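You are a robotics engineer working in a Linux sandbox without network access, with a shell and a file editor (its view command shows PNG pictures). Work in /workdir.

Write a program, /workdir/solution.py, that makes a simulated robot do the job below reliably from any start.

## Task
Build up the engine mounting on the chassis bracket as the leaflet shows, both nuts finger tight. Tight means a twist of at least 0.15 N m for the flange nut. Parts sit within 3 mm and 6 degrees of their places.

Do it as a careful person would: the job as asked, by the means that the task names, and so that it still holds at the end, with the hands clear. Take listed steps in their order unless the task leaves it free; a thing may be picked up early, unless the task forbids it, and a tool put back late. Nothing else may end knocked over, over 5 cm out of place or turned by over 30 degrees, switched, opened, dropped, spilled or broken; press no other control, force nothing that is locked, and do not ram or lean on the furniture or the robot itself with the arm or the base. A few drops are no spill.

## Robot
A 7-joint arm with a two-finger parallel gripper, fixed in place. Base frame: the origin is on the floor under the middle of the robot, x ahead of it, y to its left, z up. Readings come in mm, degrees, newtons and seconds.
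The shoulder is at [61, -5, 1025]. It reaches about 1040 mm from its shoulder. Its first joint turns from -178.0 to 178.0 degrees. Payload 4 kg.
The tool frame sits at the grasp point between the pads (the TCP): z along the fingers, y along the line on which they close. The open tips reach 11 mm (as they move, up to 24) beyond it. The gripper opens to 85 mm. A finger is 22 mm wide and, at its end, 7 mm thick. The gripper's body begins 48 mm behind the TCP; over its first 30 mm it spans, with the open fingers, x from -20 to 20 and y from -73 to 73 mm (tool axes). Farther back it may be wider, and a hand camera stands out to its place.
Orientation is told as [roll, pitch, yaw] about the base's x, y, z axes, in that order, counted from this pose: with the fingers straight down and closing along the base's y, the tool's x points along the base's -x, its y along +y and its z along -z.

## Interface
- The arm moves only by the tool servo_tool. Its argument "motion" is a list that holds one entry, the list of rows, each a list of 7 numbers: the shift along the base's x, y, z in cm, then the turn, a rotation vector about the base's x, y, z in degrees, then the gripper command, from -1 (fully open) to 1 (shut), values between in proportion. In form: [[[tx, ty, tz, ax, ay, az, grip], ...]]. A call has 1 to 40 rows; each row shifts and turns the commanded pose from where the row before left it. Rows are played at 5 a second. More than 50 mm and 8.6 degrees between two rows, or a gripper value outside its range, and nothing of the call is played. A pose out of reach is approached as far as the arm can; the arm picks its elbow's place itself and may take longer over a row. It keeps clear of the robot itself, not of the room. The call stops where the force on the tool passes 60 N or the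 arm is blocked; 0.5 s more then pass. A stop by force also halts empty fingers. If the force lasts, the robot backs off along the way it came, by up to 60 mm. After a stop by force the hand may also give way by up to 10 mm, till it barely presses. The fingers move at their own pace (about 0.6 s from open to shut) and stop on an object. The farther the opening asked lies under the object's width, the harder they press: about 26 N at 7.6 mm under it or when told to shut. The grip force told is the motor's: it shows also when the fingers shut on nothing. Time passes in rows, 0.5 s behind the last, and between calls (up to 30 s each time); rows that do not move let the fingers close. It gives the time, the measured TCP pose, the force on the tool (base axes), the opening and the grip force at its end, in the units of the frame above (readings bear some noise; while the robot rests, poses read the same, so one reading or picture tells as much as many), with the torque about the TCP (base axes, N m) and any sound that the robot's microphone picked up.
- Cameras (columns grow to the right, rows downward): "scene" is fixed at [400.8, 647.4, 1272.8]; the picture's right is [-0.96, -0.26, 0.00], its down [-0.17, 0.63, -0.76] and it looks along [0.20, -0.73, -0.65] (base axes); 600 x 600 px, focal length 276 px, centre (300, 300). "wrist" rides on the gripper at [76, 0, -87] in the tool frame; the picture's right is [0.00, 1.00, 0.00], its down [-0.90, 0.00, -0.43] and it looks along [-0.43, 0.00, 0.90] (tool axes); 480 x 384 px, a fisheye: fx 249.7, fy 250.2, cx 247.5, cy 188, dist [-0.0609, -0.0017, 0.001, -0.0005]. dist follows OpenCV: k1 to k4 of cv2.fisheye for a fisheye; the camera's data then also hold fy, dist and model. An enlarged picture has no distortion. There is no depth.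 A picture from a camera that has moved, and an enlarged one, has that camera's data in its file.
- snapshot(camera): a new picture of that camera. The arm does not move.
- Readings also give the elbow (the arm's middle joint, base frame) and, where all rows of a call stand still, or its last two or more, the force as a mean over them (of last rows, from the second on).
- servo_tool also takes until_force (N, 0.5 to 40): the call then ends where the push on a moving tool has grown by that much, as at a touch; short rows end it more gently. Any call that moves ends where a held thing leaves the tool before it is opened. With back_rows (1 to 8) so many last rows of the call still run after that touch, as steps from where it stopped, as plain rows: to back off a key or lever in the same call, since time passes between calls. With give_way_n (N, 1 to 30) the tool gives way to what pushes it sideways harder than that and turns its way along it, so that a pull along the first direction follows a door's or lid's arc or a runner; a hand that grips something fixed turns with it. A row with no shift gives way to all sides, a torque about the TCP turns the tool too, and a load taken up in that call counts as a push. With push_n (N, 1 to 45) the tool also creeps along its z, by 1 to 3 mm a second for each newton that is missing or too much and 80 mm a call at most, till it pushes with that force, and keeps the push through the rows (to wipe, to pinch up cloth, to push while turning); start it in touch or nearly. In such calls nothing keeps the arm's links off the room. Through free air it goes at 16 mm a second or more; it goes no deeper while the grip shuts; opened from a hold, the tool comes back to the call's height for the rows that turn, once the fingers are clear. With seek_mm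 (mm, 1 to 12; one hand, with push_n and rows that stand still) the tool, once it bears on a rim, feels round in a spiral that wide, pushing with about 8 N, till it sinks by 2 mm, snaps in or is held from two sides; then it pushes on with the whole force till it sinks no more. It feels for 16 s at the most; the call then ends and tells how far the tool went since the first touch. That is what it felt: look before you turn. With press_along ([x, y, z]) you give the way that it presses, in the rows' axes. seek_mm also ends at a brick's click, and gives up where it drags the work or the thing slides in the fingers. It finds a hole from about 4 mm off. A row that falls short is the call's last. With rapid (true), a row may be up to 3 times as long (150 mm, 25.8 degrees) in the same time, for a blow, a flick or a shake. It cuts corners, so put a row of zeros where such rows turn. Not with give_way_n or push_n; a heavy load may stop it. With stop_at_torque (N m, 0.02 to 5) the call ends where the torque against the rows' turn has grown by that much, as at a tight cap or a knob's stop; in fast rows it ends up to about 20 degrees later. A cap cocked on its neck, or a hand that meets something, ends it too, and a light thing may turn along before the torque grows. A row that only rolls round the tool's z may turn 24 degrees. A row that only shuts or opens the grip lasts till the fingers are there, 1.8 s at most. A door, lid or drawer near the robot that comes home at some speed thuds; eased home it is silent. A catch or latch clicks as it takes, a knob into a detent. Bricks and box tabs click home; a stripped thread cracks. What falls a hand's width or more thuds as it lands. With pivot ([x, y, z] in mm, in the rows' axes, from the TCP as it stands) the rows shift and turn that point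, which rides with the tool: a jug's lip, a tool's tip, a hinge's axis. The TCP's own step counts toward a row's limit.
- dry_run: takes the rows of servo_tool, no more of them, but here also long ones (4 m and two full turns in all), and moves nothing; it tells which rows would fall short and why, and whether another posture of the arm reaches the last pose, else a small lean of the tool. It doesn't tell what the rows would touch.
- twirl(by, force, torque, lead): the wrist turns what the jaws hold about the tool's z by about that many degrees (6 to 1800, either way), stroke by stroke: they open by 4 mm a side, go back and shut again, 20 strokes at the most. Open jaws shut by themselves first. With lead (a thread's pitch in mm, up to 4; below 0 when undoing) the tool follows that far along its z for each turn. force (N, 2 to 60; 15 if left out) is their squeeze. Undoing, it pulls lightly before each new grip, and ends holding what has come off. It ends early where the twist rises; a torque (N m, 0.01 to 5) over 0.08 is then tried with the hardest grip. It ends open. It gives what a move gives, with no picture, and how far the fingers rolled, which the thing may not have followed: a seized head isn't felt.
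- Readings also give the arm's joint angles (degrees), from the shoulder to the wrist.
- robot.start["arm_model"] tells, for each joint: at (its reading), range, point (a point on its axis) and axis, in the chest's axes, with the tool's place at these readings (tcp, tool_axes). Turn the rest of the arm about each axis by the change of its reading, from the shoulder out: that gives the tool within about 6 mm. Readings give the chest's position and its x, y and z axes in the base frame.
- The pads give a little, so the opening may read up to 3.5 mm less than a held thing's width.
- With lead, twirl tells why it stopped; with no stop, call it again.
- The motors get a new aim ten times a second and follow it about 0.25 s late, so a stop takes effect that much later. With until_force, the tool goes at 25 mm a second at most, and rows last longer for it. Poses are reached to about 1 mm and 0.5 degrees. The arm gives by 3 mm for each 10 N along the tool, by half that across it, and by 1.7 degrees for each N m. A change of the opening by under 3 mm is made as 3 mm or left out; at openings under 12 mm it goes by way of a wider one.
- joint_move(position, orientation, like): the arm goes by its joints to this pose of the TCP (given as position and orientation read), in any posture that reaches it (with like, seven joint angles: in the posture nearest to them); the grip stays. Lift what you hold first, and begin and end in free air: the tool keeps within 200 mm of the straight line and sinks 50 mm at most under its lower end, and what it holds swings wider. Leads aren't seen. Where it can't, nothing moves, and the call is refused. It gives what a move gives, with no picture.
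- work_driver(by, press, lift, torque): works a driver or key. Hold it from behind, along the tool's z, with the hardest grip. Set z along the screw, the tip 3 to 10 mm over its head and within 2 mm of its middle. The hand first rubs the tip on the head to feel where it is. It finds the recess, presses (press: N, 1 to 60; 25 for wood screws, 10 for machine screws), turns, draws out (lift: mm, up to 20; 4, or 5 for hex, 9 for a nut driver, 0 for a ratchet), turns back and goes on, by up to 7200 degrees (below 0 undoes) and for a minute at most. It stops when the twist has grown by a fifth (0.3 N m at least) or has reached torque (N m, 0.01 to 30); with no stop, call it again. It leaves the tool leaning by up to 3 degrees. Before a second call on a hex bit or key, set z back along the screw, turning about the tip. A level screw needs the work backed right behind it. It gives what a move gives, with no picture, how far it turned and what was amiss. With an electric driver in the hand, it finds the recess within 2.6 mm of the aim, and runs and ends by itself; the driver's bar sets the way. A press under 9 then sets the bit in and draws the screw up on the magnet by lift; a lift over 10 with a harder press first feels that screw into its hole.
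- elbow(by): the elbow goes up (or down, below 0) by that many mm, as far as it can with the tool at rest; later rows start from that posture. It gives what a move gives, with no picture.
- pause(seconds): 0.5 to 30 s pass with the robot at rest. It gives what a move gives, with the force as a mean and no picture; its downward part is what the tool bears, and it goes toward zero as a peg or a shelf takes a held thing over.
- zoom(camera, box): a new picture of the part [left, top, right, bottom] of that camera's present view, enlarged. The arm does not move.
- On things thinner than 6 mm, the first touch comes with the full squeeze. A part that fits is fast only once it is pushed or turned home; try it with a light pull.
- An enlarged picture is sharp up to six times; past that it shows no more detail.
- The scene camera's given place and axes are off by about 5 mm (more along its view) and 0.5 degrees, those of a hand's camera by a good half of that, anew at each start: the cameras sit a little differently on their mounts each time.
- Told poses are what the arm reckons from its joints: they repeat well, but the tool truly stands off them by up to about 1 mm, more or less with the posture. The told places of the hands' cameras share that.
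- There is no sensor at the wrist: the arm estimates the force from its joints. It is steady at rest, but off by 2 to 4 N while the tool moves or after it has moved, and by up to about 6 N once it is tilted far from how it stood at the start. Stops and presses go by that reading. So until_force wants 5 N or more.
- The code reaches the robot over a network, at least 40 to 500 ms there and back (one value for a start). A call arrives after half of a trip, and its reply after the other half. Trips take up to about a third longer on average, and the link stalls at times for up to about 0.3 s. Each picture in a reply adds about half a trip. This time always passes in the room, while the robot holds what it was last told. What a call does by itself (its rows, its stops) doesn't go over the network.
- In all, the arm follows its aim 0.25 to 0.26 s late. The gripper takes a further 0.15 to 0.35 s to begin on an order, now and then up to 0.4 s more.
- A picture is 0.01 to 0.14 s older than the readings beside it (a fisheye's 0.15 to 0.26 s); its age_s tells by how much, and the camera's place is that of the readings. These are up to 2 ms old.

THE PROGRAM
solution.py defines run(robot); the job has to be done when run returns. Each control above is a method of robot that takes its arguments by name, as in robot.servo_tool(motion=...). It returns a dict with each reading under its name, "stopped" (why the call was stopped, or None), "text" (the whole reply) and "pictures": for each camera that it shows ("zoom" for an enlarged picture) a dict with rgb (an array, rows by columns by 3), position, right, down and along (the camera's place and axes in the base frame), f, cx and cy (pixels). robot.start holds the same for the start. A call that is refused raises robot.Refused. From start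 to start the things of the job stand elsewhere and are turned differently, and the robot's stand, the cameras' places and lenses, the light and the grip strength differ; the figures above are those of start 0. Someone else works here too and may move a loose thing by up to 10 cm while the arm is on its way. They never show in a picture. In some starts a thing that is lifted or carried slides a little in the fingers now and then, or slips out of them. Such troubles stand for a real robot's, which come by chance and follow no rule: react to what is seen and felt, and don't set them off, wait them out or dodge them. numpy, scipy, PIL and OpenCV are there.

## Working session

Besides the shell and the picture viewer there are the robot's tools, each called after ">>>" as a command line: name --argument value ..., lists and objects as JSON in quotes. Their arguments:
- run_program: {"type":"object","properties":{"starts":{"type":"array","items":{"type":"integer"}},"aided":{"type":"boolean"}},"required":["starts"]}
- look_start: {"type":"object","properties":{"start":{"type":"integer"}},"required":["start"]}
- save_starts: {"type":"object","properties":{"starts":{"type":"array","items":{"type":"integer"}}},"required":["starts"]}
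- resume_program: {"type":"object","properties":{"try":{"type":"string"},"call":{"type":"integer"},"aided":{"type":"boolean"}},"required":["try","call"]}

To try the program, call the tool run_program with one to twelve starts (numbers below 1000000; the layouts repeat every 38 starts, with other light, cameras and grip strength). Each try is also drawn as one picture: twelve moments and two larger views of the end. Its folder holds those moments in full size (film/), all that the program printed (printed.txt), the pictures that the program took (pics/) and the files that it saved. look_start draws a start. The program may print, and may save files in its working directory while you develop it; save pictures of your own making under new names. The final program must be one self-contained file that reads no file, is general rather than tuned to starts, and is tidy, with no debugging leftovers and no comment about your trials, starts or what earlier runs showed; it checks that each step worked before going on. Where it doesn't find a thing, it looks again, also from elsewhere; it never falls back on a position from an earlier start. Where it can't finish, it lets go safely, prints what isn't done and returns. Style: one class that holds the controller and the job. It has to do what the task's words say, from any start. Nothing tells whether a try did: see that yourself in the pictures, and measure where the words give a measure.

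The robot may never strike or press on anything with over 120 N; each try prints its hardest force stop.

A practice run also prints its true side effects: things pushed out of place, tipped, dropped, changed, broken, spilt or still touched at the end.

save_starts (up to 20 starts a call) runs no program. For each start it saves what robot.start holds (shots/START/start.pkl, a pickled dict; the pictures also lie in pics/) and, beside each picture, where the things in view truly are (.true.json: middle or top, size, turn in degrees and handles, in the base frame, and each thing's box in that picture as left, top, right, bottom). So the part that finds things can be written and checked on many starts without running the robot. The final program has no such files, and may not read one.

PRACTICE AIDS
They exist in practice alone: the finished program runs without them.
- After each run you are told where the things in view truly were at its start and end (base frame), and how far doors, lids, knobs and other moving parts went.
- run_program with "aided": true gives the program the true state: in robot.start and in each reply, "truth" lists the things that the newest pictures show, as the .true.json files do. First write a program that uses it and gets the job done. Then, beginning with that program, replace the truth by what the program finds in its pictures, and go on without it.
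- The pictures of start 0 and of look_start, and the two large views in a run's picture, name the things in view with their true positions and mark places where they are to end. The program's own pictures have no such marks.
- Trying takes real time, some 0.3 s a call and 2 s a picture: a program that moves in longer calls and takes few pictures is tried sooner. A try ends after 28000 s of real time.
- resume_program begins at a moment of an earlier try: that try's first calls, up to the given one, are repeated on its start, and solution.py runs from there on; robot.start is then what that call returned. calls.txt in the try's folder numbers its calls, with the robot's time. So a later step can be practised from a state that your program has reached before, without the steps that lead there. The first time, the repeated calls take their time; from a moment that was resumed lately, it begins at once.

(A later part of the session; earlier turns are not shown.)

```bash
cd /workdir && sed -n 420,810p src/core.py; cat src/dbg.py; cat dev/h.py dev/fits.py dev/scans.py dev/mk.sh dev/p.sh
```

```text
        return self.creases(kind, UP)[::3, :3]

    @staticmethod
    def behind_fingers(picture, points):
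        place, axes, width = picture["hand"]
        eye, points = (picture["eye"] - place) @ axes, (points - place) @ axes
        hidden = np.zeros(len(points), bool)
        for x in (12.0, 0.0, -12.0):
            share = (eye[0] - x) / np.maximum(eye[0] - points[:, 0], 1e-3)
            _, y, z = (eye + share[:, None] * (points - eye)).T
            hidden |= (share < 1) & (z < fingertip(width) + 1) & ((abs(y) > width / 2 - 1) | (z < -46))
        return hidden

    @staticmethod
    def project(picture, points):
        seen = (points - picture["eye"]) @ picture["axes"] @ picture["K"].T
        return seen[..., :2] / np.maximum(seen[..., 2:], 1e-3)

    def visible_creases(self, kind, place, axes, picture):
        eye = (picture["eye"] - place) @ axes
        creases = self.creases(kind, eye)
        sight = eye - creases[:, :3]
        sight /= np.linalg.norm(sight, axis=1, keepdims=True)
        hidden = self.solid(kind, creases[:, None, :3] + np.geomspace(0.5, 70, 30)[:, None] * sight[:, None]).any(1)
        points = place + creases[:, :3] @ axes.T
        pixels = self.project(picture, points)
        inside = ((pixels > 3) & (pixels < np.array(picture["rgb"].shape[1::-1]) - 4)).all(1)
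        keep = inside & ~hidden & ~self.behind_fingers(picture, points)
        dx, dy = (self.project(picture, points + creases[:, 3:] @ axes.T * 0.1) - pixels).T
        normals = 2 * np.arctan2(dx, -dy)[keep]
        return creases[keep, :3], np.c_[np.cos(normals), np.sin(normals)]

    def fit(self, part, pictures, shifts, turns=()):
        ways = np.array([(*way, 0, 0, 0) for way in shifts] + [(0, 0, 0, *way) for way in turns])
        random = np.random.default_rng(0)
        mean, spread = np.zeros(len(ways)), np.eye(len(ways))
        pivot = KINDS[part.kind].height * UP if part.kind in KINDS else (STUD_TOP - DECK) * UP

        def poses(amounts):
            steps = amounts @ ways
            axes = Rotation.from_rotvec(steps[..., 3:], degrees=True).as_matrix() @ part.axes
            return part.place + steps[..., :3] + (part.axes - axes) @ pivot, axes

        def scores(amounts, views):
            places, axes = poses(amounts)
            total = np.zeros(len(amounts))
            for picture, field, points, normals in views:
                pixels = self.project(picture, places[:, None] + points @ axes.transpose(0, 2, 1))
                total += (cv2.remap(field, pixels.astype(np.float32), None, cv2.INTER_LINEAR) * normals).sum((1, 2))
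            return total / max(sum(len(view[2]) for view in views), 40)

        def viewed(blur, power):
            views = []
            for picture in pictures:
                points, normals = self.visible_creases(part.kind, *poses(mean), picture)
                if len(points) > 10:
                    detail = picture["K"][0, 0] / np.linalg.norm(part.place - picture["eye"])
                    image = cv2.GaussianBlur(self.shades(picture), (0, 0), 0.12 * detail)
                    field = self.edges(image, 0.028 / np.sqrt(detail), power)
                    views.append((picture, cv2.GaussianBlur(field, (0, 0), blur * detail), points, normals))
            return views

        for blur, power, draws in ((0.6, 1.0, 150 * len(ways)), (0.1, 0.75, 40 * len(ways))):
            views = viewed(blur, power)
            for _ in range(7):
                amounts = random.multivariate_normal(mean, spread, draws)
                best = amounts[np.argsort(-scores(amounts, views))[:draws // 10]]
                mean, spread = best.mean(0), 1.5 * np.cov(best.T) + 1e-6 * np.eye(len(ways))
            mean, spread = best[0], spread + 0.005 * np.eye(len(ways))
        return Part(part.kind, *poses(mean), float(scores(mean[None], viewed(0.1, 1.0))[0]))

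    def fit_standing(self, part, pictures, doubt):
        turns = {"nut": [20 * UP], "foot": [doubt * UP]}.get(part.kind, ())
        return self.fit(part, pictures, doubt * EYE[:2], turns)

    # ---- obstacles

    def stereo_points(self, left, right):
        eye, base = left[0]["eye"], right[0]["eye"] - left[0]["eye"]
        height = eye[2] - self.level
        scale = 370 / height
        grid = self.grid(eye + 0.35 * height * flat(bearing(base) + 90), np.array([1.6, 0.95]) * height, scale,
                         bearing(base))
        sides = []
        for pictures in (left, right):
            image, mask = np.zeros(grid[2][::-1] + (3,), np.uint8), np.zeros(grid[2][::-1], np.uint8)
            for picture in pictures[::-1]:
                shades = np.clip((self.shades(picture) - 2.7) * 87, 0, 255).astype(np.uint8)
                tile, seen = self.rectify(picture, shades, self.level, grid)
                image[seen > 0], mask = tile[seen > 0], mask | seen
            sides.append((image, cv2.erode(mask, np.ones((9, 9), np.uint8))))
        matcher = cv2.StereoSGBM_create(-8, 80, 5, 400, 3200, 1, 31, 12, 120, 1, cv2.STEREO_SGBM_MODE_HH4)
        shift = matcher.compute(sides[0][0], sides[1][0]) / 16.0
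        rows, columns = np.nonzero((shift > -4) & (sides[0][1] > 0))
        shift = shift[rows, columns]
        both = sides[1][1][rows, np.clip(columns - shift, 0, grid[2][0] - 1).astype(int)] > 0
        shift -= np.median(np.r_[shift[both & (shift < 1.2)], 0])
        feet = np.c_[np.c_[columns, rows, np.ones_like(rows)] @ grid[0].T, np.full(len(rows), self.level)]
        return (feet + (shift / (shift + np.hypot(*base[:2]) * scale))[:, None] * (eye - feet))[both]

    def cells(self, points):
        cells = np.round((points[..., :2] - self.middle[:2]) / 2).astype(int) + len(self.relief) // 2
        return tuple(np.moveaxis(np.clip(cells, 0, len(self.relief) - 1), -1, 0)[::-1])

    def map_relief(self, left, right):
        points = self.stereo_points(left, right)
        fresh = np.full_like(self.relief, -99.0)
        np.maximum.at(fresh, self.cells(points), points[:, 2] - self.level)
        fresh = cv2.medianBlur(fresh, 3)
        tall = (self.relief > 60) & (fresh > 10)
        self.relief = np.where(tall, np.maximum(self.relief, fresh), np.where(fresh > -99, fresh, self.relief))

    def relief_at(self, points, margin):
        disc = cv2.getStructuringElement(cv2.MORPH_ELLIPSE, (margin // 2 * 2 + 1,) * 2)
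        return cv2.dilate(self.relief, disc)[self.cells(points)]

    def stamp(self, part, height, margin):
        reach = SPAN / 2 * part.axes[:, 0] if part.kind == "foot" else np.zeros(3)
        ends = (tuple(int(i) for i in self.cells(part.place + side * reach)[::-1]) for side in (-1, 1))
        cv2.line(self.relief, *ends, float(height), int(KINDS[part.kind].radius + margin))

    @staticmethod
    def hand_points(width):
        tip, inner = fingertip(width), width / 2
        boxes = [(-20, 20, -73, 73, -45), (-56, 46, -46, 46, -76), (40, 102, -26, 26, -74), (-48, 48, -48, 48, -140)]
        for side in (-1, 1):
            boxes += [(-11, 11, side * inner, side * (inner + 7), tip),
                      (-16, 16, side * inner, side * (inner + 22), tip - 30)]
        points = []
        for x0, x1, y0, y1, z in boxes:
            gap = 5 if z > -30 else 12
            xs, ys = (np.linspace(a, b, int(abs(b - a) / gap) + 2) for a, b in ((x0, x1), (y0, y1)))
            points += [(x, y, z) for x in xs for y in ys]
            points += [(x, y, z - up) for x in (x0, x1) for y in ys[::2] for up in (15, 35, 60, 90)[:2 + 2 * (z < -70)]]
        return np.array(points)

    def room(self, points):
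        heights = points[..., 2] - self.level
        room = 0
        for margin in (0, 2, 4, 6, 8, 10, 12, 14):
            relief = self.relief_at(points, margin)
            room = room + 2 * ((relief < 5.5) | (heights > relief + margin / 2)).all(-1)
        return room - 2

    # ---- finding things

    def find_bracket(self):
        eye = np.r_[(self.shoulder + 400 * flat(self.azimuth(self.aim)))[:2], self.aim[2] + 150]
        visited = []
        for attempt in range(10):
            heading = self.azimuth(eye)
            pictures = [picture for side in (25, -25)
                        for picture in self.sweep(eye + side * flat(heading + 90), heading, 18.0, self.move)]
            level = self.rough_level(pictures)
            goal = self.shoulder + 550 * flat(self.azimuth(self.position) + 30 * (attempt + 1) * (-1) ** attempt)
            if level is not None:
                self.level = level
                score, angle, spot = self.best_bracket(pictures, eye + 100 * flat(heading))
                if score > 0.5 and abs(wrap(self.azimuth(spot) - heading)) < 15 or score > 0.62:
                    self.middle, self.lengthwise = np.r_[spot, level], angle
                    return
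                if score > 0.3 and all(apart(spot, other) > 80 for other in visited):
                    goal = spot
            visited.append(goal)
            eye[:2] = (self.shoulder + np.clip(apart(goal, self.shoulder) - 70, 330, 560) * flat(self.azimuth(goal)))[:2]
        raise Stuck("the bracket was not found")

    def best_bracket(self, pictures, around):
        grid = self.grid(around, 600, 0.5)
        flanges, deck = (self.edge_field(pictures, self.level + height, grid) for height in (4, DECK))
        found = []
        for angle in np.arange(0, 180, 2.0):
            score = (0.7 * self.box_score(deck, (99.5, 39.5), angle, 0.5, 2)
                     + 0.3 * self.box_score(flanges, (99.5, 60), angle, 0.5, 0))
            found += [(value, angle, spot) for value, spot in self.peaks(score, grid, -1, 1, 1)]
        return max(found, key=lambda entry: entry[0])

    def survey(self):
        inward = self.lengthwise + 90
        inward += 180 * (abs(wrap(inward - self.azimuth(self.middle))) > 90)
        self.inward, self.sideways = flat(inward), flat(inward + 90)
        pairs = [self.stereo(self.middle + u * self.sideways + n * self.inward, 370, self.move, slant)
                 for u, n, slant in ((-190, -50, 0), (-20, -50, 0), (150, -50, 0), (90, 150, 22), (-190, 150, 22))]
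        low = []
        for heading in (inward + 90, inward - 90):
            self.move(self.middle + 260 * UP, self.hand_axes(heading), pace=40, rest=0)
            low += self.sweep(self.middle + 240 * UP + 76 * flat(heading), heading, 0, self.move)
            self.move(self.middle + 260 * UP, rest=0)
        pictures = [picture for pair in pairs for side in pair for picture in side]
        self.calibrate(pictures + low)
        self.middle[2] = self.level
        self.studs = [self.fit(Part("stud", self.middle + side * SPAN / 2 * self.sideways + DECK * UP, EYE),
                               low + pictures[6:12], 4 * EYE[:2]) for side in (-1, 1)]
        if abs(apart(self.studs[0].place, self.studs[1].place) - SPAN) > 2:
            raise Stuck("the studs were not found")
        self.relief = np.zeros((901, 901), np.float32)
        for pair in pairs[::-1]:
            self.map_relief(*pair)
        self.parts = self.detect(pictures, self.grid(self.middle, (540, 300), 1.0, inward + 90))

    def detect(self, pictures, grid):
        fields = {height: self.edge_field(pictures, self.level + height, grid) for height in (3, 8, 14, 21, 44)}
        found = []
        for name, kind in KINDS.items():
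            score = np.mean([self.ring_score(fields[height], radius) for radius, height in kind.rings], axis=0)
            spots = [np.r_[spot, self.level] for _, spot in self.peaks(score, grid, 0.42, 20, 6)]
            guesses = [Part(name, spot, EYE) for spot in spots]
            if name == "foot":
                guesses = [Part(name, (a + b) / 2, spin(UP, bearing(b - a))) for a, b in combinations(spots, 2)
                           if abs(apart(a, b) - SPAN) < 4]
            for guess in guesses:
                showing = [p for p in pictures if (abs(self.project(p, guess.place + 10 * UP) - 240) < 235).all()]
                showing.sort(key=lambda p: apart(p["eye"], guess.place))
                if abs(self.relief_at(guess.place, int(kind.radius)) - kind.height) < 14:
                    found.append(self.fit_standing(guess, showing[:4], 1.0))
        found = [part for part in found if part.score > KINDS[part.kind].least]
        parts = []
        for part in sorted(found, key=lambda p: -p.score - KINDS[p.kind].favour - KINDS[p.kind].radius / 50):
            if all(apart(part.place, other.place) > KINDS[other.kind].radius for other in parts):
                parts.append(part)
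        return parts

    def scan(self, spot, slant=0.0):
        left, right = self.stereo(np.r_[spot[:2], self.level], 330, self.travel, slant)
        self.raise_elbow()
        self.map_relief(left, right)
        found = self.detect(left + right, self.grid(spot, (300, 170), 1.0, self.azimuth(spot) + 90))
        self.parts = found + [part for part in self.parts if apart(part.place, spot) > 90
                              and all(apart(part.place, other.place) > 15 for other in found)]
        return found

    def look_for(self, kind):
        stops = [self.middle + u * self.sideways + n * self.inward
                 for u, n in ((0, -60), (-250, -60), (-460, -100), (-460, 120), (-200, 130), (100, 130), (270, 0))]
        while True:
            known = [part for part in self.parts if part.kind == kind]
            if known:
                spot = min(known, key=lambda part: apart(part.place, self.shoulder)).place
            elif stops:
                spot = stops.pop(0)
            else:
                raise Stuck(f"no {kind} was found")
            near = [part for part in self.scan(spot) if part.kind == kind and apart(part.place, spot) < 130]
            if near:
                return min(near, key=lambda part: apart(part.place, spot))

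    # ---- picking

    def grasp_pose(self, part, heading, lean, width):
        kind, axes = KINDS[part.kind], self.hand_axes(heading, lean)
        corner = 8 * np.sign(lean) * min(abs(lean) / 15, 1) * (kind.tips < 6)
        lowest = 8 * np.sin(np.radians(abs(lean))) + corner * np.sin(np.radians(-lean))
        return part.place + (kind.tips + lowest) * UP - axes @ (-corner, 0, fingertip(width)), axes

    def plan_grasp(self, part):
        kind, radial = KINDS[part.kind], self.azimuth(part.place)
        self.stamp(part, 0, 6)
        step, first = {"foot": (180, bearing(part.axes[:, 0])), "nut": (60, bearing(part.axes[:, 0]))}.get(
            part.kind, (10, radial))
        headings = [h for h in first + np.arange(0, 360, step) if abs(wrap(h - radial)) <= 140]
        plans = []
        for gap in (16, 9):
            poses = [(heading, lean, *self.grasp_pose(part, heading, lean, kind.width))
                     for heading in headings for lean in (0, 5, 10, 15, 20, 26, 33, 40, -5, -10, -15, -20, -26)]
            poses = [pose for pose in poses if all(self.reachable(pose[2] + up * UP, pose[3]) for up in (0, 130))]
            body = np.r_[self.hand_points(kind.width + gap), self.hand_points(kind.width)]
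            rooms = self.room(np.array([point + body @ axes.T for _, _, point, axes in poses])) if poses else []
            plans += [(3 * min(room, 8) + room - 0.9 * abs(lean) - 4 * (lean != 0) + gap / 3
                       - 0.02 * abs(wrap(heading - radial)), room, heading, lean, gap)
                      for (heading, lean, _, _), room in zip(poses, rooms) if room >= 0]
        if not plans:
            raise Stuck(f"the {part.kind} cannot be reached")
        return max(plans)[2:]

    def check_standing(self, part, doubt):
        kind = KINDS[part.kind]
        picture = self.close_up(part.place + kind.height / 2 * UP,
                                85 if part.kind == "foot" else np.hypot(kind.radius, kind.height / 2) + 8)
        found = self.fit_standing(part, [picture], doubt)
        return found if found.score > kind.least - 0.2 else None

    def pick(self, part):
        kind = KINDS[part.kind]
        heading, lean, gap = self.plan_grasp(part)
        self.opening = kind.width + gap
        point, axes = self.grasp_pose(part, heading, lean, kind.width)
        self.travel(point + (kind.height - kind.tips + 25) * UP, axes)
        part = self.check_standing(part, 2.0)
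        if not part:
            return False
        if part.kind in ("foot", "nut"):
            step = 180 if part.kind == "foot" else 60
            heading += (bearing(part.axes[:, 0]) - heading + step / 2) % step - step / 2
        point, axes = self.grasp_pose(part, heading, lean, kind.width)
        self.move(np.r_[point[:2], self.aim[2] - 10], axes, rest=1)
        if not self.move(point, pace=5, until_force=9):
            self.move(self.aim + 50 * UP)
            return False
        self.settle(point)
        self.jaws(0)
        part = self.check_standing(part, 1.0) if abs(self.width - kind.width) < 12 else None
        if not part:
            self.jaws(kind.width + gap)
            self.move(self.aim + 50 * UP)
            return False
        self.held = self.in_hand(part)
        self.parts = [other for other in self.parts if apart(other.place, part.place) > 15]
        self.move(self.aim + 15 * UP, pace=8, rest=1)
        return True

    def in_hand(self, part):
        return Part(part.kind, (part.place - self.position) @ self.axes, self.axes.T @ part.axes, part.score)

    def in_room(self, part):
        return Part(part.kind, self.position + self.axes @ part.place, self.axes @ part.axes, part.score)

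    def holding(self):
        return self.width > KINDS[self.held.kind].width - 12

    def check_held(self):
        kind, part = KINDS[self.held.kind], self.in_room(self.held)
        picture = self.close_up(part.place + kind.height / 2 * part.axes[:, 2],
                                85 if part.kind == "foot" else np.hypot(kind.radius, kind.height / 2) + 10)
        x, y, z = self.axes.T
        self.held = self.in_hand(self.fit(part, [picture], [2 * x, 0.3 * y, 2 * z], [0.7 * x, 3 * y]))

    # ---- placing

    def upright_axes(self, heading):
        axis = self.held.axes[:, 2]
        level = Rotation.align_vectors([UP], [self.hand_axes(heading) @ axis])[0].as_matrix()
        return level @ self.hand_axes(heading)

    def put_on(self, number):
        kind = KINDS[self.held.kind]
        line = self.studs[1].place - self.studs[0].place
        heading = bearing(line) + 180 * (abs(wrap(bearing(line) - self.azimuth(self.middle))) > 90)
        foot = self.held.kind == "foot"

        def goal(height):
            middle = (self.studs[0].place + self.studs[1].place) / 2 if foot else self.studs[number].place
            return np.r_[middle[:2], self.level + height]

        axes = self.upright_axes(heading)
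        back = 0 if foot else kind.radius + 22
        self.travel(goal(STUD_TOP + 14) - back * flat(heading) - axes @ self.held.place, axes)
        if not self.holding():
            return False
        if not foot:
            stud = self.studs[number]
            self.studs[number] = self.fit(stud, [self.close_up(goal(STUD_TOP - 6), 20)], 1.5 * EYE[:2])
        self.check_held()
        axes = self.upright_axes(heading)
        self.settle(goal(STUD_TOP + 6) - axes @ self.held.place, axes)
        seat = STUD_TOP - 4 if self.held.kind == "nut" else kind.seat
        self.move(self.aim - (STUD_TOP + 6 - seat + 5) * UP, pace=3, until_force=9)
        gap = self.in_room(self.held).place[2] - self.level - seat
        self.note("gap", gap, self.reading["force"], self.reading["stopped"])
        if self.held.kind == "nut":
            return True
        if gap > 3:
            raise Stuck("blocked")
        self.jaws(self.width + 11)
        name, self.held = self.held.kind, None
        self.move(np.r_[self.aim[:2], self.level + 140], pace=15)
        placed = Part(name, goal(seat), spin(UP, bearing(line)))
        picture = self.close_up(placed.place + kind.height / 2 * UP, 85 if foot else 40)
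        self.fit(placed, [picture], 1.5 * EYE)
        self.stamp(placed, max(STUD_TOP, seat + kind.height), 0)
        return True

    def note(self, *values):
        pass

    def job(self):
        self.find_bracket()
        self.survey()
        for name in KINDS:
            for number in range(1 if name == "foot" else 2):
                for attempt in range(4):
                    if self.pick(self.look_for(name)) and self.put_on(number):
                        break
                    self.held = None
                if name == "nut":
                    return


import pickle, time, traceback
np.set_printoptions(suppress=True, linewidth=200, precision=2)


class Debug(Fitter):
    shots, fits, scans = [], [], []

    def note(self, *values):
        print(f"[{self.reading['time']:.0f}]", *[np.round(v, 2) if isinstance(v, (float, np.ndarray)) else v for v in values])

    def move(self, point, axes=None, pace=30.0, rest=3, **options):
        ok = super().move(point, axes, pace, rest, **options)
        if not ok:
            self.note("  short", np.array(point), self.position, self.reading["stopped"], self.reading["joint angles"], self.reading["force"])
        if self.reading.get("sound") or "sound" in self.reading["text"] or "heard" in self.reading["text"]:
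            self.note("  TEXT", self.reading["text"])
        return ok

    def jaws(self, opening):
        super().jaws(opening)
        self.note("  jaws", opening, self.width, self.reading["grip_force"], self.reading["force"])

    def best_bracket(self, pictures, around):
        r = super().best_bracket(pictures, around)
        self.note("bracket", self.level, *r)
        return r

    def survey(self):
        super().survey()
        self.note("level", self.level, self.mount_error, *[(s.place.round(1).tolist(), round(s.score, 2)) for s in self.studs])

    def detect(self, pictures, grid):
        r = super().detect(pictures, grid)
        self.note("detect", " ".join(f"{p.kind.replace(' ', '_')}({(p.place - self.middle) @ self.sideways:.0f},{(p.place - self.middle) @ self.inward:.0f}){p.score:.2f}" for p in r))
        return r

    def stereo(self, *a, **k):
        r = super().stereo(*a, **k)
        self.scans.append(r)
        return r

    def plan_grasp(self, part):
        r = super().plan_grasp(part)
        self.note("plan", part.kind, part.place, "reach", round(apart(part.place, self.shoulder)), "twist", round(wrap(r[0] - self.azimuth(part.place))), r[1:])
        return r

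    def close_up(self, point, radius):
        p = super().close_up(point, radius)
        p["close"] = True
        return p

    def fit(self, part, pictures, shifts, turns=()):
        r = super().fit(part, pictures, shifts, turns)
        if pictures and pictures[0].get("close"):
            turn = Rotation.from_matrix(r.axes @ part.axes.T).as_rotvec(degrees=True)
            self.note(f"  fit{len(self.fits)}", part.kind, r.score, "shift", (r.place - part.place) @ self.axes, "turn", turn @ self.axes, "w", self.width)
            self.fits.append((vars(part), vars(r), pictures, np.array(shifts), np.array(turns)))
        return r

    def save(self):
        state = {k: v for k, v in vars(self).items() if k not in ("robot", "lens", "reading")}
        for k in ("parts", "studs"):
            state[k] = [vars(p) for p in state.get(k, [])]
        state["held"] = vars(self.held) if self.held else None
        pickle.dump(dict(fits=self.fits, scans=self.scans, state=state), open("log.pkl", "wb"))


def run(robot):
    f = Debug(robot)
    try:
        f.job()
    except Exception:
        traceback.print_exc()
    f.save()
import sys,pickle,time,numpy as np,cv2
sys.path.insert(0,'/workdir/dev'); sys.path.insert(0,'/workdir/src')
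from geo import montage
import core
from core import *
np.set_printoptions(suppress=True,linewidth=200,precision=2)
STARTS=(0,1,2,3,4,5,6,12,14,15,19)
class R: pass
def fitter(s):
    r=R(); r.start=pickle.load(open(f'/workdir/shots/{s}/start.pkl','rb')); return Fitter(r)
def survey(s,cal=True):
    f=fitter(s); L=pickle.load(open(f'/workdir/runs/010_start{s}/log.pkl','rb'))
    f.middle,f.inward=L['middle'],L['inward']; f.level=f.middle[2]
    P=[p for pair in L['pairs'] for side in pair for p in side]; low=[p for side in L['low'] for p in side]
    if cal:
        x=pickle.load(open('/workdir/dev/cal.pkl','rb'))[s]; f.mount_error,f.level=x[:6],x[6]; f.middle[2]=f.level
        for p in P+low: f.place_camera(p,f.mount_error)
    return f,L,P,low
def draw(f,kind,place,axes,p,size=240,r=42,label=''):
    pts,_=f.visible_creases(kind,place,axes,p)
    mid=place+axes[:,2]*{'sleeve':25,'stud':45,'foot':15}.get(kind,8)
    c=f.project(p,mid); k=size/(2*r*p['K'][0,0]/np.linalg.norm(mid-p['eye']))
    M=np.array([[k,0,size/2-k*c[0]],[0,k,size/2-k*c[1]]])
    im=cv2.warpAffine(p['rgb'],M,(size,size),flags=cv2.INTER_CUBIC)
    for q in f.project(p,place+pts@axes.T)@M[:,:2].T+M[:,2]: cv2.circle(im,tuple(np.round(q*8).astype(int)),4,(255,0,255),-1,cv2.LINE_AA,3)
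    cv2.putText(im,label,(2,14),0,0.45,(0,255,0),1)
    return im
from h import *
import re
run=sys.argv[1]; s=int(re.search(r'start(\d+)',run).group(1))
f=fitter(0); L=pickle.load(open(f'/workdir/runs/{run}/log.pkl','rb'))
idx=[int(a) for a in sys.argv[2:]] or range(len(L['fits']))
size=480 if len(idx)<=12 else 300 if len(idx)<=30 else 190
ims=[]
for i in idx:
    a,b,pics,_,_=L['fits'][i]; p=pics[0]
    im=cv2.resize(p['rgb'],(size,size*p['rgb'].shape[0]//p['rgb'].shape[1]),interpolation=cv2.INTER_AREA); k=size/p['rgb'].shape[1]
    pts,_=f.visible_creases(b['kind'],b['place'],b['axes'],p)
    for q in (f.project(p,b['place']+pts@b['axes'].T)+.5)*k-.5: cv2.circle(im,tuple(np.round(q*8).astype(int)),6 if size>200 else 3,(255,0,255),-1,cv2.LINE_AA,3)
    cv2.putText(im,f"{i} {b['kind']} {b['score']:.2f}",(2,14),0,0.5,(0,255,0),1); ims.append(im)
montage(ims,{480:4,300:6,190:10}[size])
from h import *
run=sys.argv[1]
L=pickle.load(open(f'/workdir/runs/{run}/log.pkl','rb'))
print(len(L['scans']))
ims=[]
for i in map(int,sys.argv[2:]):
    s=L['scans'][i][0]; im=np.hstack([s[1]['rgb'],s[0]['rgb'],s[2]['rgb']]); cv2.putText(im,str(i),(5,30),0,1,(0,255,0),2); ims.append(im)
montage(ims,2,scale=0.66)
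#!/bin/bash
cat /workdir/src/core.py /workdir/src/dbg.py $@ > /workdir/solution.py
python -c "import ast;ast.parse(open('/workdir/solution.py').read())"
#!/bin/bash
sed 's/stopped in row \([0-9]*\): the force on the tool changed.*tool got/STOP\1/' /workdir/runs/$1/printed.txt | cut -c1-${2:-230}
```

View /workdir/start0/pics/000_scene.png

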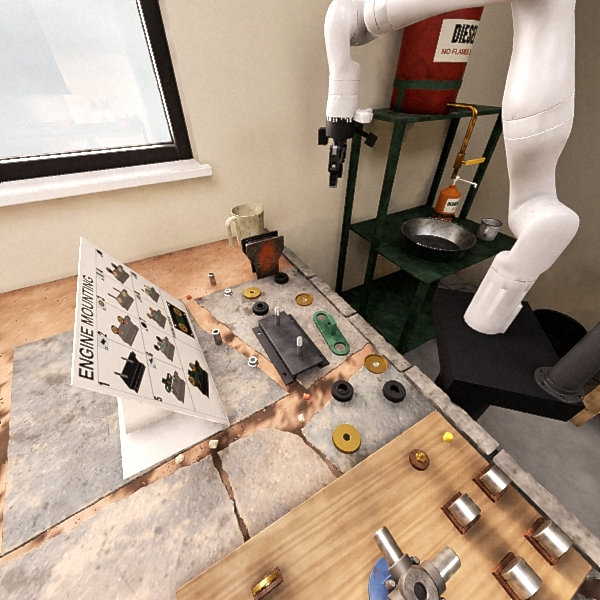

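View /workdir/start0/pics/000_wrist.png

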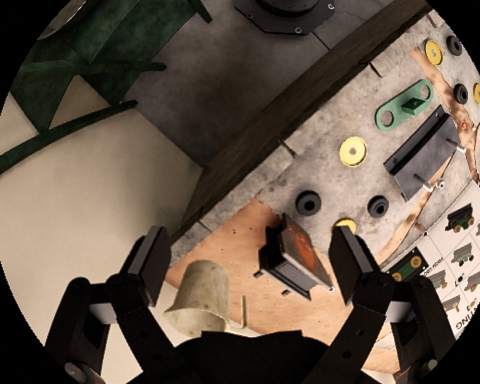

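```bash
cd /workdir && dev/p.sh 012_start3 200 | head -120; ls runs/012_start3 runs/012_start3/film; ls runs/012_start3/pics | wc -l; du -sh runs; df -h /workdir
```

```text
[9] bracket 722.0 0.73 134.0 [551.2  200.36]
[88] detect cup_up(-195,45)0.93 cup_down(255,-12)0.96 cup_down(-251,-42)0.96 cup_up(156,131)0.89 rubber_up(161,-73)0.88 rubber_up(-167,142)0.84 rubber_down(-139,-85)0.89 rubber_down(240,-94)0.83 sleev
[88] level 719.58 [ 0.45 -0.41  3.07  0.28 -0.06 -0.19] ([592.9, 163.9, 747.6], 0.65) ([511.0, 245.8, 747.6], 0.73)
[115] detect cup_up(156,131)0.98 sleeve(-22,155)0.84 nut(224,141)0.72 sleeve(-107,106)0.78
[115] plan cup up [537.05 403.33 719.58] reach 624 twist 20 (0, 16)
[125]   fit0 cup up 0.9 shift [-0.11 -0.47  0.  ] turn [0. 0. 0.] w 72.0
[136]   jaws 0 54.4 44.7 [0.8, -1.1, 0.4]
[136]   fit1 cup up 0.86 shift [-0.03  0.09  0.  ] turn [0. 0. 0.] w 54.4
[140]   short [538.01 405.49 846.79] [537.1 403.8 846.1] stopped in row 4: the held thing left the tool; the commanded pose is now the measured one [41.6, 52.9, 3.2, 60.0, -2.7, 67.2, 22.0] [0.0, -0.8
[155] detect cup_up(-195,45)0.95 rubber_up(-166,142)0.88 cup_down(-250,-42)0.94 sleeve(-107,106)0.83 nut(-251,125)0.74 sleeve(-22,154)0.81
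[155] plan cup up [718.92  91.45 719.58] reach 662 twist 0 (0, 16)
[165]   fit2 cup up 0.89 shift [ 0.02 -0.11 -0.  ] turn [0. 0. 0.] w 72.4
[175]   jaws 0 55.2 44.4 [-0.2, -0.1, 0.2]
[175]   fit3 cup up 0.82 shift [ 0.1  -0.07 -0.  ] turn [0. 0. 0.] w 55.2
[182]   fit4 stud 0.84 shift [ 0.34 -0.12 -0.  ] turn [0. 0. 0.] w 54.0
[182]   fit5 cup up 0.85 shift [-0.25 -0.36  0.68] turn [ 0.13 -0.17 -0.  ] w 54.0
[193]   short [592.76 163.   766.69] [593.1 162.9 770. ] STOP25 [31.4, 52.6, 26.4, 82.3, -26.7, 51.5, -42.2] [0.4, 0.0, 1.6]
[193] gap -0.58 [0.4, 0.0, 1.6] STOP25
[195]   jaws 65.0 64.8 0.1 [0.5, 0.1, 1.3]
[198]   fit6 cup up 0.69 shift [ 0.35  0.35 -0.21] turn [0. 0. 0.] w 64.8
[208] detect cup_up(156,130)0.89 cup_down(255,-12)0.95 cup_down(-251,-42)0.94 rubber_up(161,-73)0.86 rubber_down(-139,-85)0.87 rubber_down(240,-94)0.81 nut(224,141)0.68
[220] detect cup_up(156,130)0.98 sleeve(-22,155)0.85 nut(224,141)0.72 sleeve(-107,106)0.79
[220] plan cup up [536.24 402.92 719.58] reach 624 twist 20 (0, 16)
[229]   fit7 cup up 0.88 shift [ 0.01 -0.21  0.  ] turn [0. 0. 0.] w 72.0
[242]   jaws 0 54.0 44.1 [0.0, -0.3, 0.6]
[242]   fit8 cup up 0.87 shift [-0.02  0.7  -0.  ] turn [0. 0. 0.] w 54.0
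[250]   short [475.41 282.02 845.  ] [499.2 328.4 844.2] stopped in row 10: the held thing left the tool; the commanded pose is now the measured one [48.5, 44.3, 21.2, 81.4, -17.3, 57.7, -27.8] [1.2, 
[258] detect cup_down(255,-12)0.95 cup_down(-251,-42)0.94 rubber_up(161,-73)0.85 rubber_down(-139,-85)0.89 rubber_down(240,-94)0.82 nut(224,141)0.69
[269] detect cup_up(-141,-154)0.95 cup_down(-251,-42)0.97 rubber_up(-166,142)0.82 rubber_down(-139,-85)0.86 nut(-251,125)0.77 sleeve(-107,106)0.80
[284] detect rubber_down(-139,-85)0.87
[295] detect nut(-250,124)0.74
[306] detect 
[316] detect rubber_up(-167,142)0.92 cup_down(-251,-42)0.93 sleeve(-22,155)0.85 nut(-251,125)0.72 sleeve(-108,106)0.70
[328] detect cup_up(126,59)0.92 rubber_up(-166,142)0.87 sleeve(-107,106)0.81 sleeve(-22,155)0.80 nut(224,141)0.72
[328] plan cup up [506.39 332.01 719.58] reach 556 twist -90 (0, 16)
[339]   fit9 cup up 0.56 shift [-1.75 -0.11  0.  ] turn [0. 0. 0.] w 72.0
[353]   jaws 0 55.6 44.6 [-0.3, -0.8, -0.6]
[353]   fit10 cup up 0.52 shift [-0.46 -0.23  0.  ] turn [0. 0. 0.] w 55.6
[355]   jaws 72 72.0 0.0 [-0.3, -0.9, -0.5]
[368] detect cup_up(126,60)0.96 cup_down(255,-12)0.96 rubber_up(161,-73)0.88 rubber_up(-166,142)0.87 rubber_down(-139,-85)0.86 sleeve(-22,155)0.81 sleeve(-108,106)0.80 nut(224,141)0.66
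[368] plan cup up [506.64 332.32 719.58] reach 556 twist -90 (0, 16)
[380]   fit11 cup up 0.58 shift [-1.42  0.05  0.01] turn [0. 0. 0.] w 72.0
[389]   jaws 0 55.6 44.4 [0.5, -0.1, 1.6]
[389]   fit12 cup up 0.52 shift [-0.75 -0.51  0.  ] turn [0. 0. 0.] w 55.6
[396]   fit13 stud 0.84 shift [-0.07 -0.29 -0.  ] turn [0. 0. 0.] w 55.6
[396]   fit14 cup up 0.87 shift [ 2.21 -0.39 -2.91] turn [1.85 7.09 0.  ] w 55.6
[411]   short [511.05 245.38 762.01] [511.1 244.7 769.8] STOP24 [42.8, 51.7, 31.6, 88.1, -37.1, 56.1, -41.7] [-0.5, -1.8, 2.2]
[411] gap 2.37 [-0.5, -1.8, 2.2] STOP24
[413]   jaws 66.6 66.8 0.1 [-0.2, -1.2, 1.2]
[416]   fit15 cup up 0.66 shift [0.19 0.43 0.59] turn [0. 0. 0.] w 66.8
[425] detect rubber_up(-166,142)0.92 cup_down(-251,-42)0.92 sleeve(-107,106)0.87 nut(-251,125)0.75 sleeve(-22,155)0.73
[425] plan sleeve [702.02 196.91 719.58] reach 669 twist 0 (0, 16)
[435]   fit16 sleeve 0.85 shift [-0.3  -0.03  0.  ] turn [0. 0. 0.] w 34.0
[449]   jaws 0 17.6 44.8 [1.0, -0.3, 0.6]
[449]   fit17 sleeve 0.77 shift [0.16 0.4  0.  ] turn [0. 0. 0.] w 17.6
[456]   fit18 stud 0.87 shift [-0.37 -0.01  0.  ] turn [0. 0. 0.] w 17.6
[456]   fit19 sleeve 0.86 shift [-0.92 -0.28  0.81] turn [-0.24  0.21  0.  ] w 17.6
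[467]   short [593.18 162.19 794.9 ] [593.4 163.2 799.3] STOP24 [35.5, 51.7, 34.7, 81.3, -32.1, 57.4, -38.5] [-1.1, 0.4, 1.4]
[467] gap -0.6 [-1.1, 0.4, 1.4] STOP24
[469]   jaws 28.6 28.4 0.0 [-0.7, 0.3, 0.8]
[472]   fit20 sleeve 0.67 shift [-0.85  0.04  3.6 ] turn [0. 0. 0.] w 28.4
[482] detect rubber_up(-166,142)0.90 cup_down(-251,-42)0.89 sleeve(-22,155)0.88 nut(-251,125)0.77 nut(224,141)0.64
[482] plan sleeve [677.68 292.14 719.58] reach 682 twist -30 (0, 16)
[493]   fit21 sleeve 0.85 shift [-0.25  0.02  0.  ] turn [0. 0. 0.] w 34.4
[507]   jaws 0 17.2 44.9 [-0.4, -0.8, 0.4]
[507]   fit22 sleeve 0.8 shift [-0.09 -0.22  0.  ] turn [0. 0. 0.] w 17.2
[513]   fit23 stud 0.87 shift [-0.02  0.31  0.  ] turn [0. 0. 0.] w 17.2
[513]   fit24 sleeve 0.83 shift [-0.15 -0.41  0.36] turn [0.27 0.12 0.  ] w 17.2
[528]   short [510.47 245.87 793.74] [511.3 245.1 798.5] STOP24 [48.4, 47.1, 33.8, 91.9, -31.7, 51.1, -47.8] [0.2, -0.7, 1.0]
[528] gap -0.16 [0.2, -0.7, 1.0] STOP24
[530]   jaws 28.2 28.0 0.0 [0.4, -0.4, 0.8]
[532]   fit25 sleeve 0.66 shift [-1.12 -0.14  4.56] turn [0. 0. 0.] w 28.0
[543] detect rubber_up(161,-73)0.91 cup_down(255,-12)0.97 rubber_down(240,-94)0.90 rubber_down(-139,-85)0.87
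[543] plan rubber up [387.06 265.22 719.58] reach 421 twist 0 (0, 16)
[554]   fit26 rubber up 0.83 shift [-0.07  0.03  0.  ] turn [0. 0. 0.] w 64.0
[568]   jaws 0 39.6 42.4 [-0.2, -0.4, 1.7]
[568]   fit27 rubber up 0.24 shift [-0.44 -1.14  0.  ] turn [0. 0. 0.] w 39.6
[570]   jaws 64 64.4 0.0 [-0.2, -0.1, -0.6]
[580] detect rubber_up(160,-74)0.92 cup_down(255,-12)0.97 rubber_down(240,-94)0.89 rubber_down(-139,-85)0.87
[580] plan rubber up [387.09 264.1  719.58] reach 420 twist 0 (0, 16)
[591]   fit28 rubber up 0.82 shift [ 0.15 -0.1   0.  ] turn [0. 0. 0.] w 64.4
[605]   jaws 0 40.0 39.3 [-1.0, -1.9, 4.5]
[605]   fit29 rubber up 0.29 shift [0.07 2.06 0.01] turn [0. 0. 0.] w 40.0
[608]   jaws 64 64.8 0.2 [-0.5, -1.7, 1.9]
[618] detect rubber_up(160,-73)0.92 cup_down(255,-12)0.97 rubber_down(240,-94)0.88 rubber_down(-139,-85)0.87
[618] plan rubber up [387.51 264.29 719.58] reach 420 twist 0 (0, 16)
[629]   fit30 rubber up 0.82 shift [ 0.2  -0.07  0.  ] turn [0. 0. 0.] w 64.8
[643]   jaws 0 39.6 41.4 [-0.3, 2.1, 1.8]
[643]   fit31 rubber up 0.27 shift [0.01 2.24 0.  ] turn [0. 0. 0.] w 39.6
[646]   jaws 64 64.4 0.0 [-1.4, 0.8, 0.0]
[656] detect rubber_up(159,-74)0.93 cup_down(255,-12)0.97 rubber_down(240,-94)0.88 rubber_down(-139,-85)0.87
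[656] plan rubber up [387.81 263.47 719.58] reach 420 twist -30 (0, 16)
[667]   fit32 rubber up 0.88 shift [ 0.01 -0.34 -0.  ] turn [0. 0. 0.] w 64.4
[676]   jaws 0 39.6 41.8 [-0.1, -0.2, 3.7]
[676]   fit33 rubber up 0.37 shift [0.22 2.19 0.01] turn [0. 0. 0.] w 39.6
[679]   jaws 64 64.4 0.2 [0.4, 0.6, 0.1]
[690] detect rubber_up(159,-74)0.92 cup_down(255,-12)0.97 rubber_down(240,-94)0.89 rubber_down(-139,-85)0.88
[690] plan rubber up [388.02 263.44 719.58] reach 420 twist 0 (0, 16)
[702]   fit34 rubber up 0.82 shift [ 0.17 -0.38  0.  ] turn [0. 0. 0.] w 64.4
[711]   jaws 0 39.2 44.0 [0.8, 1.1, 2.4]
[711]   fit35 rubber up 0.25 shift [-0.16  2.12 -0.01] turn [0. 0. 0.] w 39.2
[714]   jaws 64 63.6 0.0 [0.2, -0.3, -0.2]
[724] detect rubber_up(159,-73)0.92 cup_down(255,-12)0.97 rubber_down(240,-93)0.88 rubber_down(-139,-85)0.87
[724] plan rubber up [388.21 263.84 719.58] reach 421 twist -20 (0, 16)
[736]   fit36 rubber up 0.86 shift [-0.39 -0.24  0.  ] turn [0. 0. 0.] w 63.6
[750]   jaws 0 39.6 43.1 [-0.8, -1.0, 3.3]
[750]   fit37 rubber up 0.34 shift [-0.11  1.44 -0.  ] turn [0. 0. 0.] w 39.6
[753]   jaws 64 64.4 0.0 [-0.5, -0.8, 1.2]
[763] detect rubber_up(160,-73)0.92 cup_down(255,-12)0.97 rubber_down(240,-94)0.89 rubber_down(-139,-85)0.87
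[763] plan rubber up [387.54 264.12 719.58] reach 420 twist 0 (0, 16)
[775]   fit38 rubber up 0.83 shift [ 0.12 -0.24  0.  ] turn [0. 0. 0.] w 64.4
[784]   jaws 0 39.2 43.6 [-0.4, -1.4, 2.7]
[784]   fit39 rubber up 0.28 shift [ 0.38  1.27 -0.  ] turn [0. 0. 0.] w 39.2
[786]   jaws 64 64.0 0.1 [0.3, -0.9, -0.3]
[796] detect rubber_up(160,-73)0.93 cup_down(255,-12)0.97 rubber_down(240,-94)0.89 rubber_down(-139,-85)0.88
[796] plan rubber up [388.   264.8  719.58] reach 421 twist -50 (0, 16)
[809]   fit40 rubber up 0.85 shift [ 0.23  0.26 -0.  ] turn [0. 0. 0.] w 64.0
[823]   jaws 0 39.6 41.9 [-1.0, -2.2, 3.5]
[823]   fit41 rubber up 0.38 shift [ 0.19 -1.68  0.01] turn [0. 0. 0.] w 39.6
[826]   jaws 64 64.8 0.0 [-0.2, -1.9, 1.0]
runs/012_start3:
calls.txt
film
film.png
log.pkl
pics
printed.txt
solution.py

runs/012_start3/film:
00_0s.png
01_45s.png
02_71s.png
03_122s.png
04_171s.png
05_216s.png
06_300s.png
07_377s.png
08_518s.png
09_718s.png
10_797s.png
11_917s.png
520
1.6G	runs
Filesystem      Size  Used Avail Use% Mounted on
/dev/vda        252G  3.2G   78G   4% /
```

```bash
cd /workdir && dev/p.sh 012_start2 200 | tail -90; tail -5 runs/012_start2/calls.txt
```

```text
[458]   fit35 rubber up 0.35 shift [ 0.23 -2.02 -0.01] turn [0. 0. 0.] w 40.5
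[460]   jaws 64 63.9 0.0 [1.4, 0.6, -0.8]
[469] detect cup_down(259,-44)0.91 rubber_up(182,128)0.78 foot(-10,-103)0.86 rubber_down(208,-134)0.77 rubber_down(-234,-142)0.73 nut(-228,-69)0.68 nut(244,30)0.52
[469] plan foot [ 481.32 -201.89  720.1 ] reach 465 twist -63 (15, 16)
[479]   fit36 foot 0.88 shift [ 0.52 -0.26  0.14] turn [-0.01  0.    0.05] w 27.9
[488]   jaws 0 11.9 40.7 [-1.5, -0.5, 1.3]
[488]   fit37 foot 0.87 shift [-0.25 -0.75 -0.07] turn [ 0.01  0.   -0.02] w 11.9
[495]   fit38 foot 0.94 shift [0.09 0.47 0.62] turn [-0.32 -0.14  0.  ] w 11.9
[504] gap -5.34 [0.5, 1.9, -4.4] None
[506]   jaws 22.9 22.8 0.0 [-0.2, 0.4, -0.2]
[507]   fit39 foot 0.63 shift [-1.15 -0.51  8.28] turn [0. 0. 0.] w 22.8
[515] detect cup_down(259,-44)0.96 rubber_down(208,-133)0.90 sleeve(354,-72)0.55
[515] plan rubber down [450.77  15.32 720.1 ] reach 391 twist -60 (0, 16)
[524]   fit40 rubber down 0.76 shift [ 0.13 -0.67  0.  ] turn [0. 0. 0.] w 64.3
[535]   jaws 0 39.1 40.3 [-0.8, 1.1, 1.3]
[535]   fit41 rubber down 0.33 shift [-0.06 -0.92 -0.  ] turn [0. 0. 0.] w 39.1
[537]   jaws 64 63.9 0.1 [0.8, 1.9, -1.6]
[546] detect cup_down(259,-44)0.97 rubber_down(208,-133)0.89 sleeve(354,-72)0.53
[546] plan rubber down [451.28  15.62 720.1 ] reach 392 twist 10 (0, 16)
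[553]   fit42 rubber down 0.78 shift [-0.07 -0.37  0.  ] turn [0. 0. 0.] w 63.9
[562]   jaws 0 40.5 38.8 [0.5, 0.9, 3.2]
[562]   fit43 rubber down 0.28 shift [ 0.76 -2.26  0.01] turn [0. 0. 0.] w 40.5
[564]   jaws 64 63.9 0.0 [0.7, 0.6, 0.7]
[572] detect cup_down(259,-44)0.97 rubber_down(208,-133)0.89 sleeve(355,-72)0.54
[572] plan rubber down [451.54  15.48 720.1 ] reach 392 twist -140 (5, 16)
[582]   fit44 rubber down 0.71 shift [-0.1  -0.3  -0.01] turn [0. 0. 0.] w 63.9
[594]   jaws 0 40.5 37.0 [1.0, 2.4, 0.7]
[594]   fit45 rubber down 0.27 shift [ 0.41 -2.51  0.03] turn [0. 0. 0.] w 40.5
[596]   jaws 64 63.9 0.1 [0.9, 2.4, 0.6]
[606] detect cup_down(259,-44)0.97 rubber_down(207,-132)0.90 sleeve(354,-72)0.54
[606] plan rubber down [452.48  14.7  720.1 ] reach 393 twist 0 (0, 16)
[613]   fit46 rubber down 0.77 shift [-0.25 -0.58  0.  ] turn [0. 0. 0.] w 63.9
[622]   jaws 0 38.8 38.1 [1.0, 2.0, 1.6]
[622]   fit47 rubber down 0.24 shift [0.53 1.33 0.  ] turn [0. 0. 0.] w 38.8
[624]   jaws 64 63.9 0.0 [0.9, 2.0, 1.4]
[631] detect cup_down(259,-44)0.96 rubber_down(207,-132)0.90 sleeve(355,-72)0.53
[631] plan rubber down [452.34  14.81 720.1 ] reach 393 twist -60 (0, 16)
[639]   fit48 rubber down 0.78 shift [-0.04 -0.36 -0.  ] turn [0. 0. 0.] w 63.9
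[649]   jaws 0 38.8 40.3 [0.7, 1.0, -1.4]
[649]   fit49 rubber down 0.35 shift [-0.46 -0.73  0.  ] turn [0. 0. 0.] w 38.8
[651]   jaws 64 63.6 0.0 [0.5, 1.1, -1.4]
[660] detect cup_down(259,-44)0.97 rubber_down(208,-132)0.90 sleeve(355,-72)0.54
[660] plan rubber down [452.22  15.27 720.1 ] reach 393 twist 30 (0, 16)
[667]   fit50 rubber down 0.8 shift [ 0.24 -0.28 -0.  ] turn [0. 0. 0.] w 63.6
[679]   jaws 0 38.8 39.9 [-0.3, 2.7, 1.4]
[679]   fit51 rubber down 0.28 shift [0.5  1.59 0.  ] turn [0. 0. 0.] w 38.8
[681]   jaws 64 63.9 0.1 [0.1, 1.9, 0.7]
[689] detect cup_down(259,-44)0.97 rubber_down(207,-131)0.90 sleeve(355,-72)0.54
[689] plan rubber down [452.81  15.11 720.1 ] reach 393 twist -80 (0, 16)
[699]   fit52 rubber down 0.75 shift [-0.14 -0.37  0.  ] turn [0. 0. 0.] w 63.9
[707]   jaws 0 40.1 38.0 [0.6, 1.2, 1.5]
[707]   fit53 rubber down 0.34 shift [ 0.09 -0.76  0.  ] turn [0. 0. 0.] w 40.1
[710]   jaws 64 63.9 0.3 [0.4, 1.2, 1.4]
[719] detect cup_down(259,-44)0.97 rubber_down(208,-131)0.89 sleeve(354,-72)0.55
[719] plan rubber down [453.36  15.25 720.1 ] reach 394 twist -80 (0, 16)
[729]   fit54 rubber down 0.77 shift [ 0.12 -0.27 -0.  ] turn [0. 0. 0.] w 63.9
[740]   jaws 0 39.4 40.2 [1.2, 1.2, 1.2]
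[740]   fit55 rubber down 0.29 shift [ 0.09 -0.99 -0.  ] turn [0. 0. 0.] w 39.4
[742]   jaws 64 64.3 0.1 [1.4, 1.2, 1.1]
[752] detect cup_down(259,-44)0.96 rubber_down(208,-130)0.90 nut(244,30)0.73 sleeve(355,-70)0.63
[752] plan cup down [540.01  66.76 720.1 ] reach 486 twist 50 (0, 16)
[761]   fit56 cup down 0.97 shift [-0.37 -0.04 -0.  ] turn [0. 0. 0.] w 71.7
[772]   jaws 0 53.0 41.2 [0.2, 0.6, 0.5]
[772]   fit57 cup down 0.91 shift [-0.23 -0.68  0.  ] turn [0. 0. 0.] w 53.0
[782]   fit58 stud 0.55 shift [ 0.34 -0.2   0.  ] turn [0. 0. 0.] w 53.0
[782]   fit59 cup down 0.9 shift [ 1.06 -0.39 -0.19] turn [ 0.06  0.37 -0.  ] w 53.0
[792]   short [ 584.26 -253.57  805.6 ] [ 585.  -252.6  813. ] STOP11 [-12.9, 51.2, 25.1, 74.7, -22.6, 59.0, -48.5] [-0.8, 2.2, 1.5]
[792] gap 0.29 [-0.8, 2.2, 1.5] STOP11
[794]   jaws 64.0 63.9 0.1 [-0.5, 2.1, 1.3]
[796]   fit60 cup down 0.72 shift [ 0.13  0.22 -0.26] turn [0. 0. 0.] w 63.9
[803] detect cup_down(-247,68)0.96 rubber_up(-180,148)0.78
[803] plan cup down [ 652.44 -439.13  720.1 ] reach 734 twist 0 (10, 16)
[811]   fit61 cup down 0.94 shift [ 0.23 -0.34  0.04] turn [0. 0. 0.] w 71.1
[818]   jaws 0 54.7 40.3 [1.4, 0.4, 0.7]
[818]   fit62 cup down 0.89 shift [ 0.08 -0.32  0.01] turn [0. 0. 0.] w 54.7
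[825]   fit63 stud 0.82 shift [-0.18 -0.15 -0.03] turn [0. 0. 0.] w 54.7
[825]   fit64 cup down 0.91 shift [-0.16 -0.57  0.13] turn [ 0.26  0.1  -0.  ] w 54.7
[832]   short [ 584.71 -138.61  808.66] [ 585.  -138.5  813. ] STOP11 [9.0, 47.4, 32.0, 87.4, -17.8, 49.0, -64.9] [1.0, 1.3, 1.7]
[832] gap -0.05 [1.0, 1.3, 1.7] STOP11
[834]   jaws 65.7 65.6 0.1 [1.2, 1.3, 1.5]
[836]   fit65 cup down 0.78 shift [0.41 0.29 0.02] turn [0. 0. 0.] w 65.6
[844] detect rubber_up(182,128)0.85 nut(244,29)0.67
[844] plan nut [613.68  51.36 720.1 ] reach 557 twist -5 (0, 16)
[851]   fit66 nut 0.64 shift [ 0.08 -0.16  0.  ] turn [ 0.    0.   -0.61] w 34.3
[858]   jaws 0 22.1 41.0 [1.2, 2.6, 0.6]
[858]   fit67 nut 0.58 shift [ 0.15 -0.05  0.  ] turn [0.   0.   6.99] w 22.1
[866]   fit68 stud 0.43 shift [-0.06  0.01 -0.  ] turn [0. 0. 0.] w 22.1
[866]   fit69 nut 0.68 shift [ 1.4  -0.36 -0.98] turn [0.5  0.33 0.  ] w 22.1
[872]   short [ 585.6  -251.98  828.56] [ 585.1 -252.4  837.1] STOP6 [-11.3, 50.1, 28.9, 73.1, -24.6, 63.2, -47.2] [-0.1, -0.4, 2.2]
[872] gap 3.57 [-0.1, -0.4, 2.2] STOP6
626 866.1 s zoom
627 866.3 s zoom
628 868.3 s servo_tool
629 869.7 s servo_tool
630 871.5 s servo_tool
```

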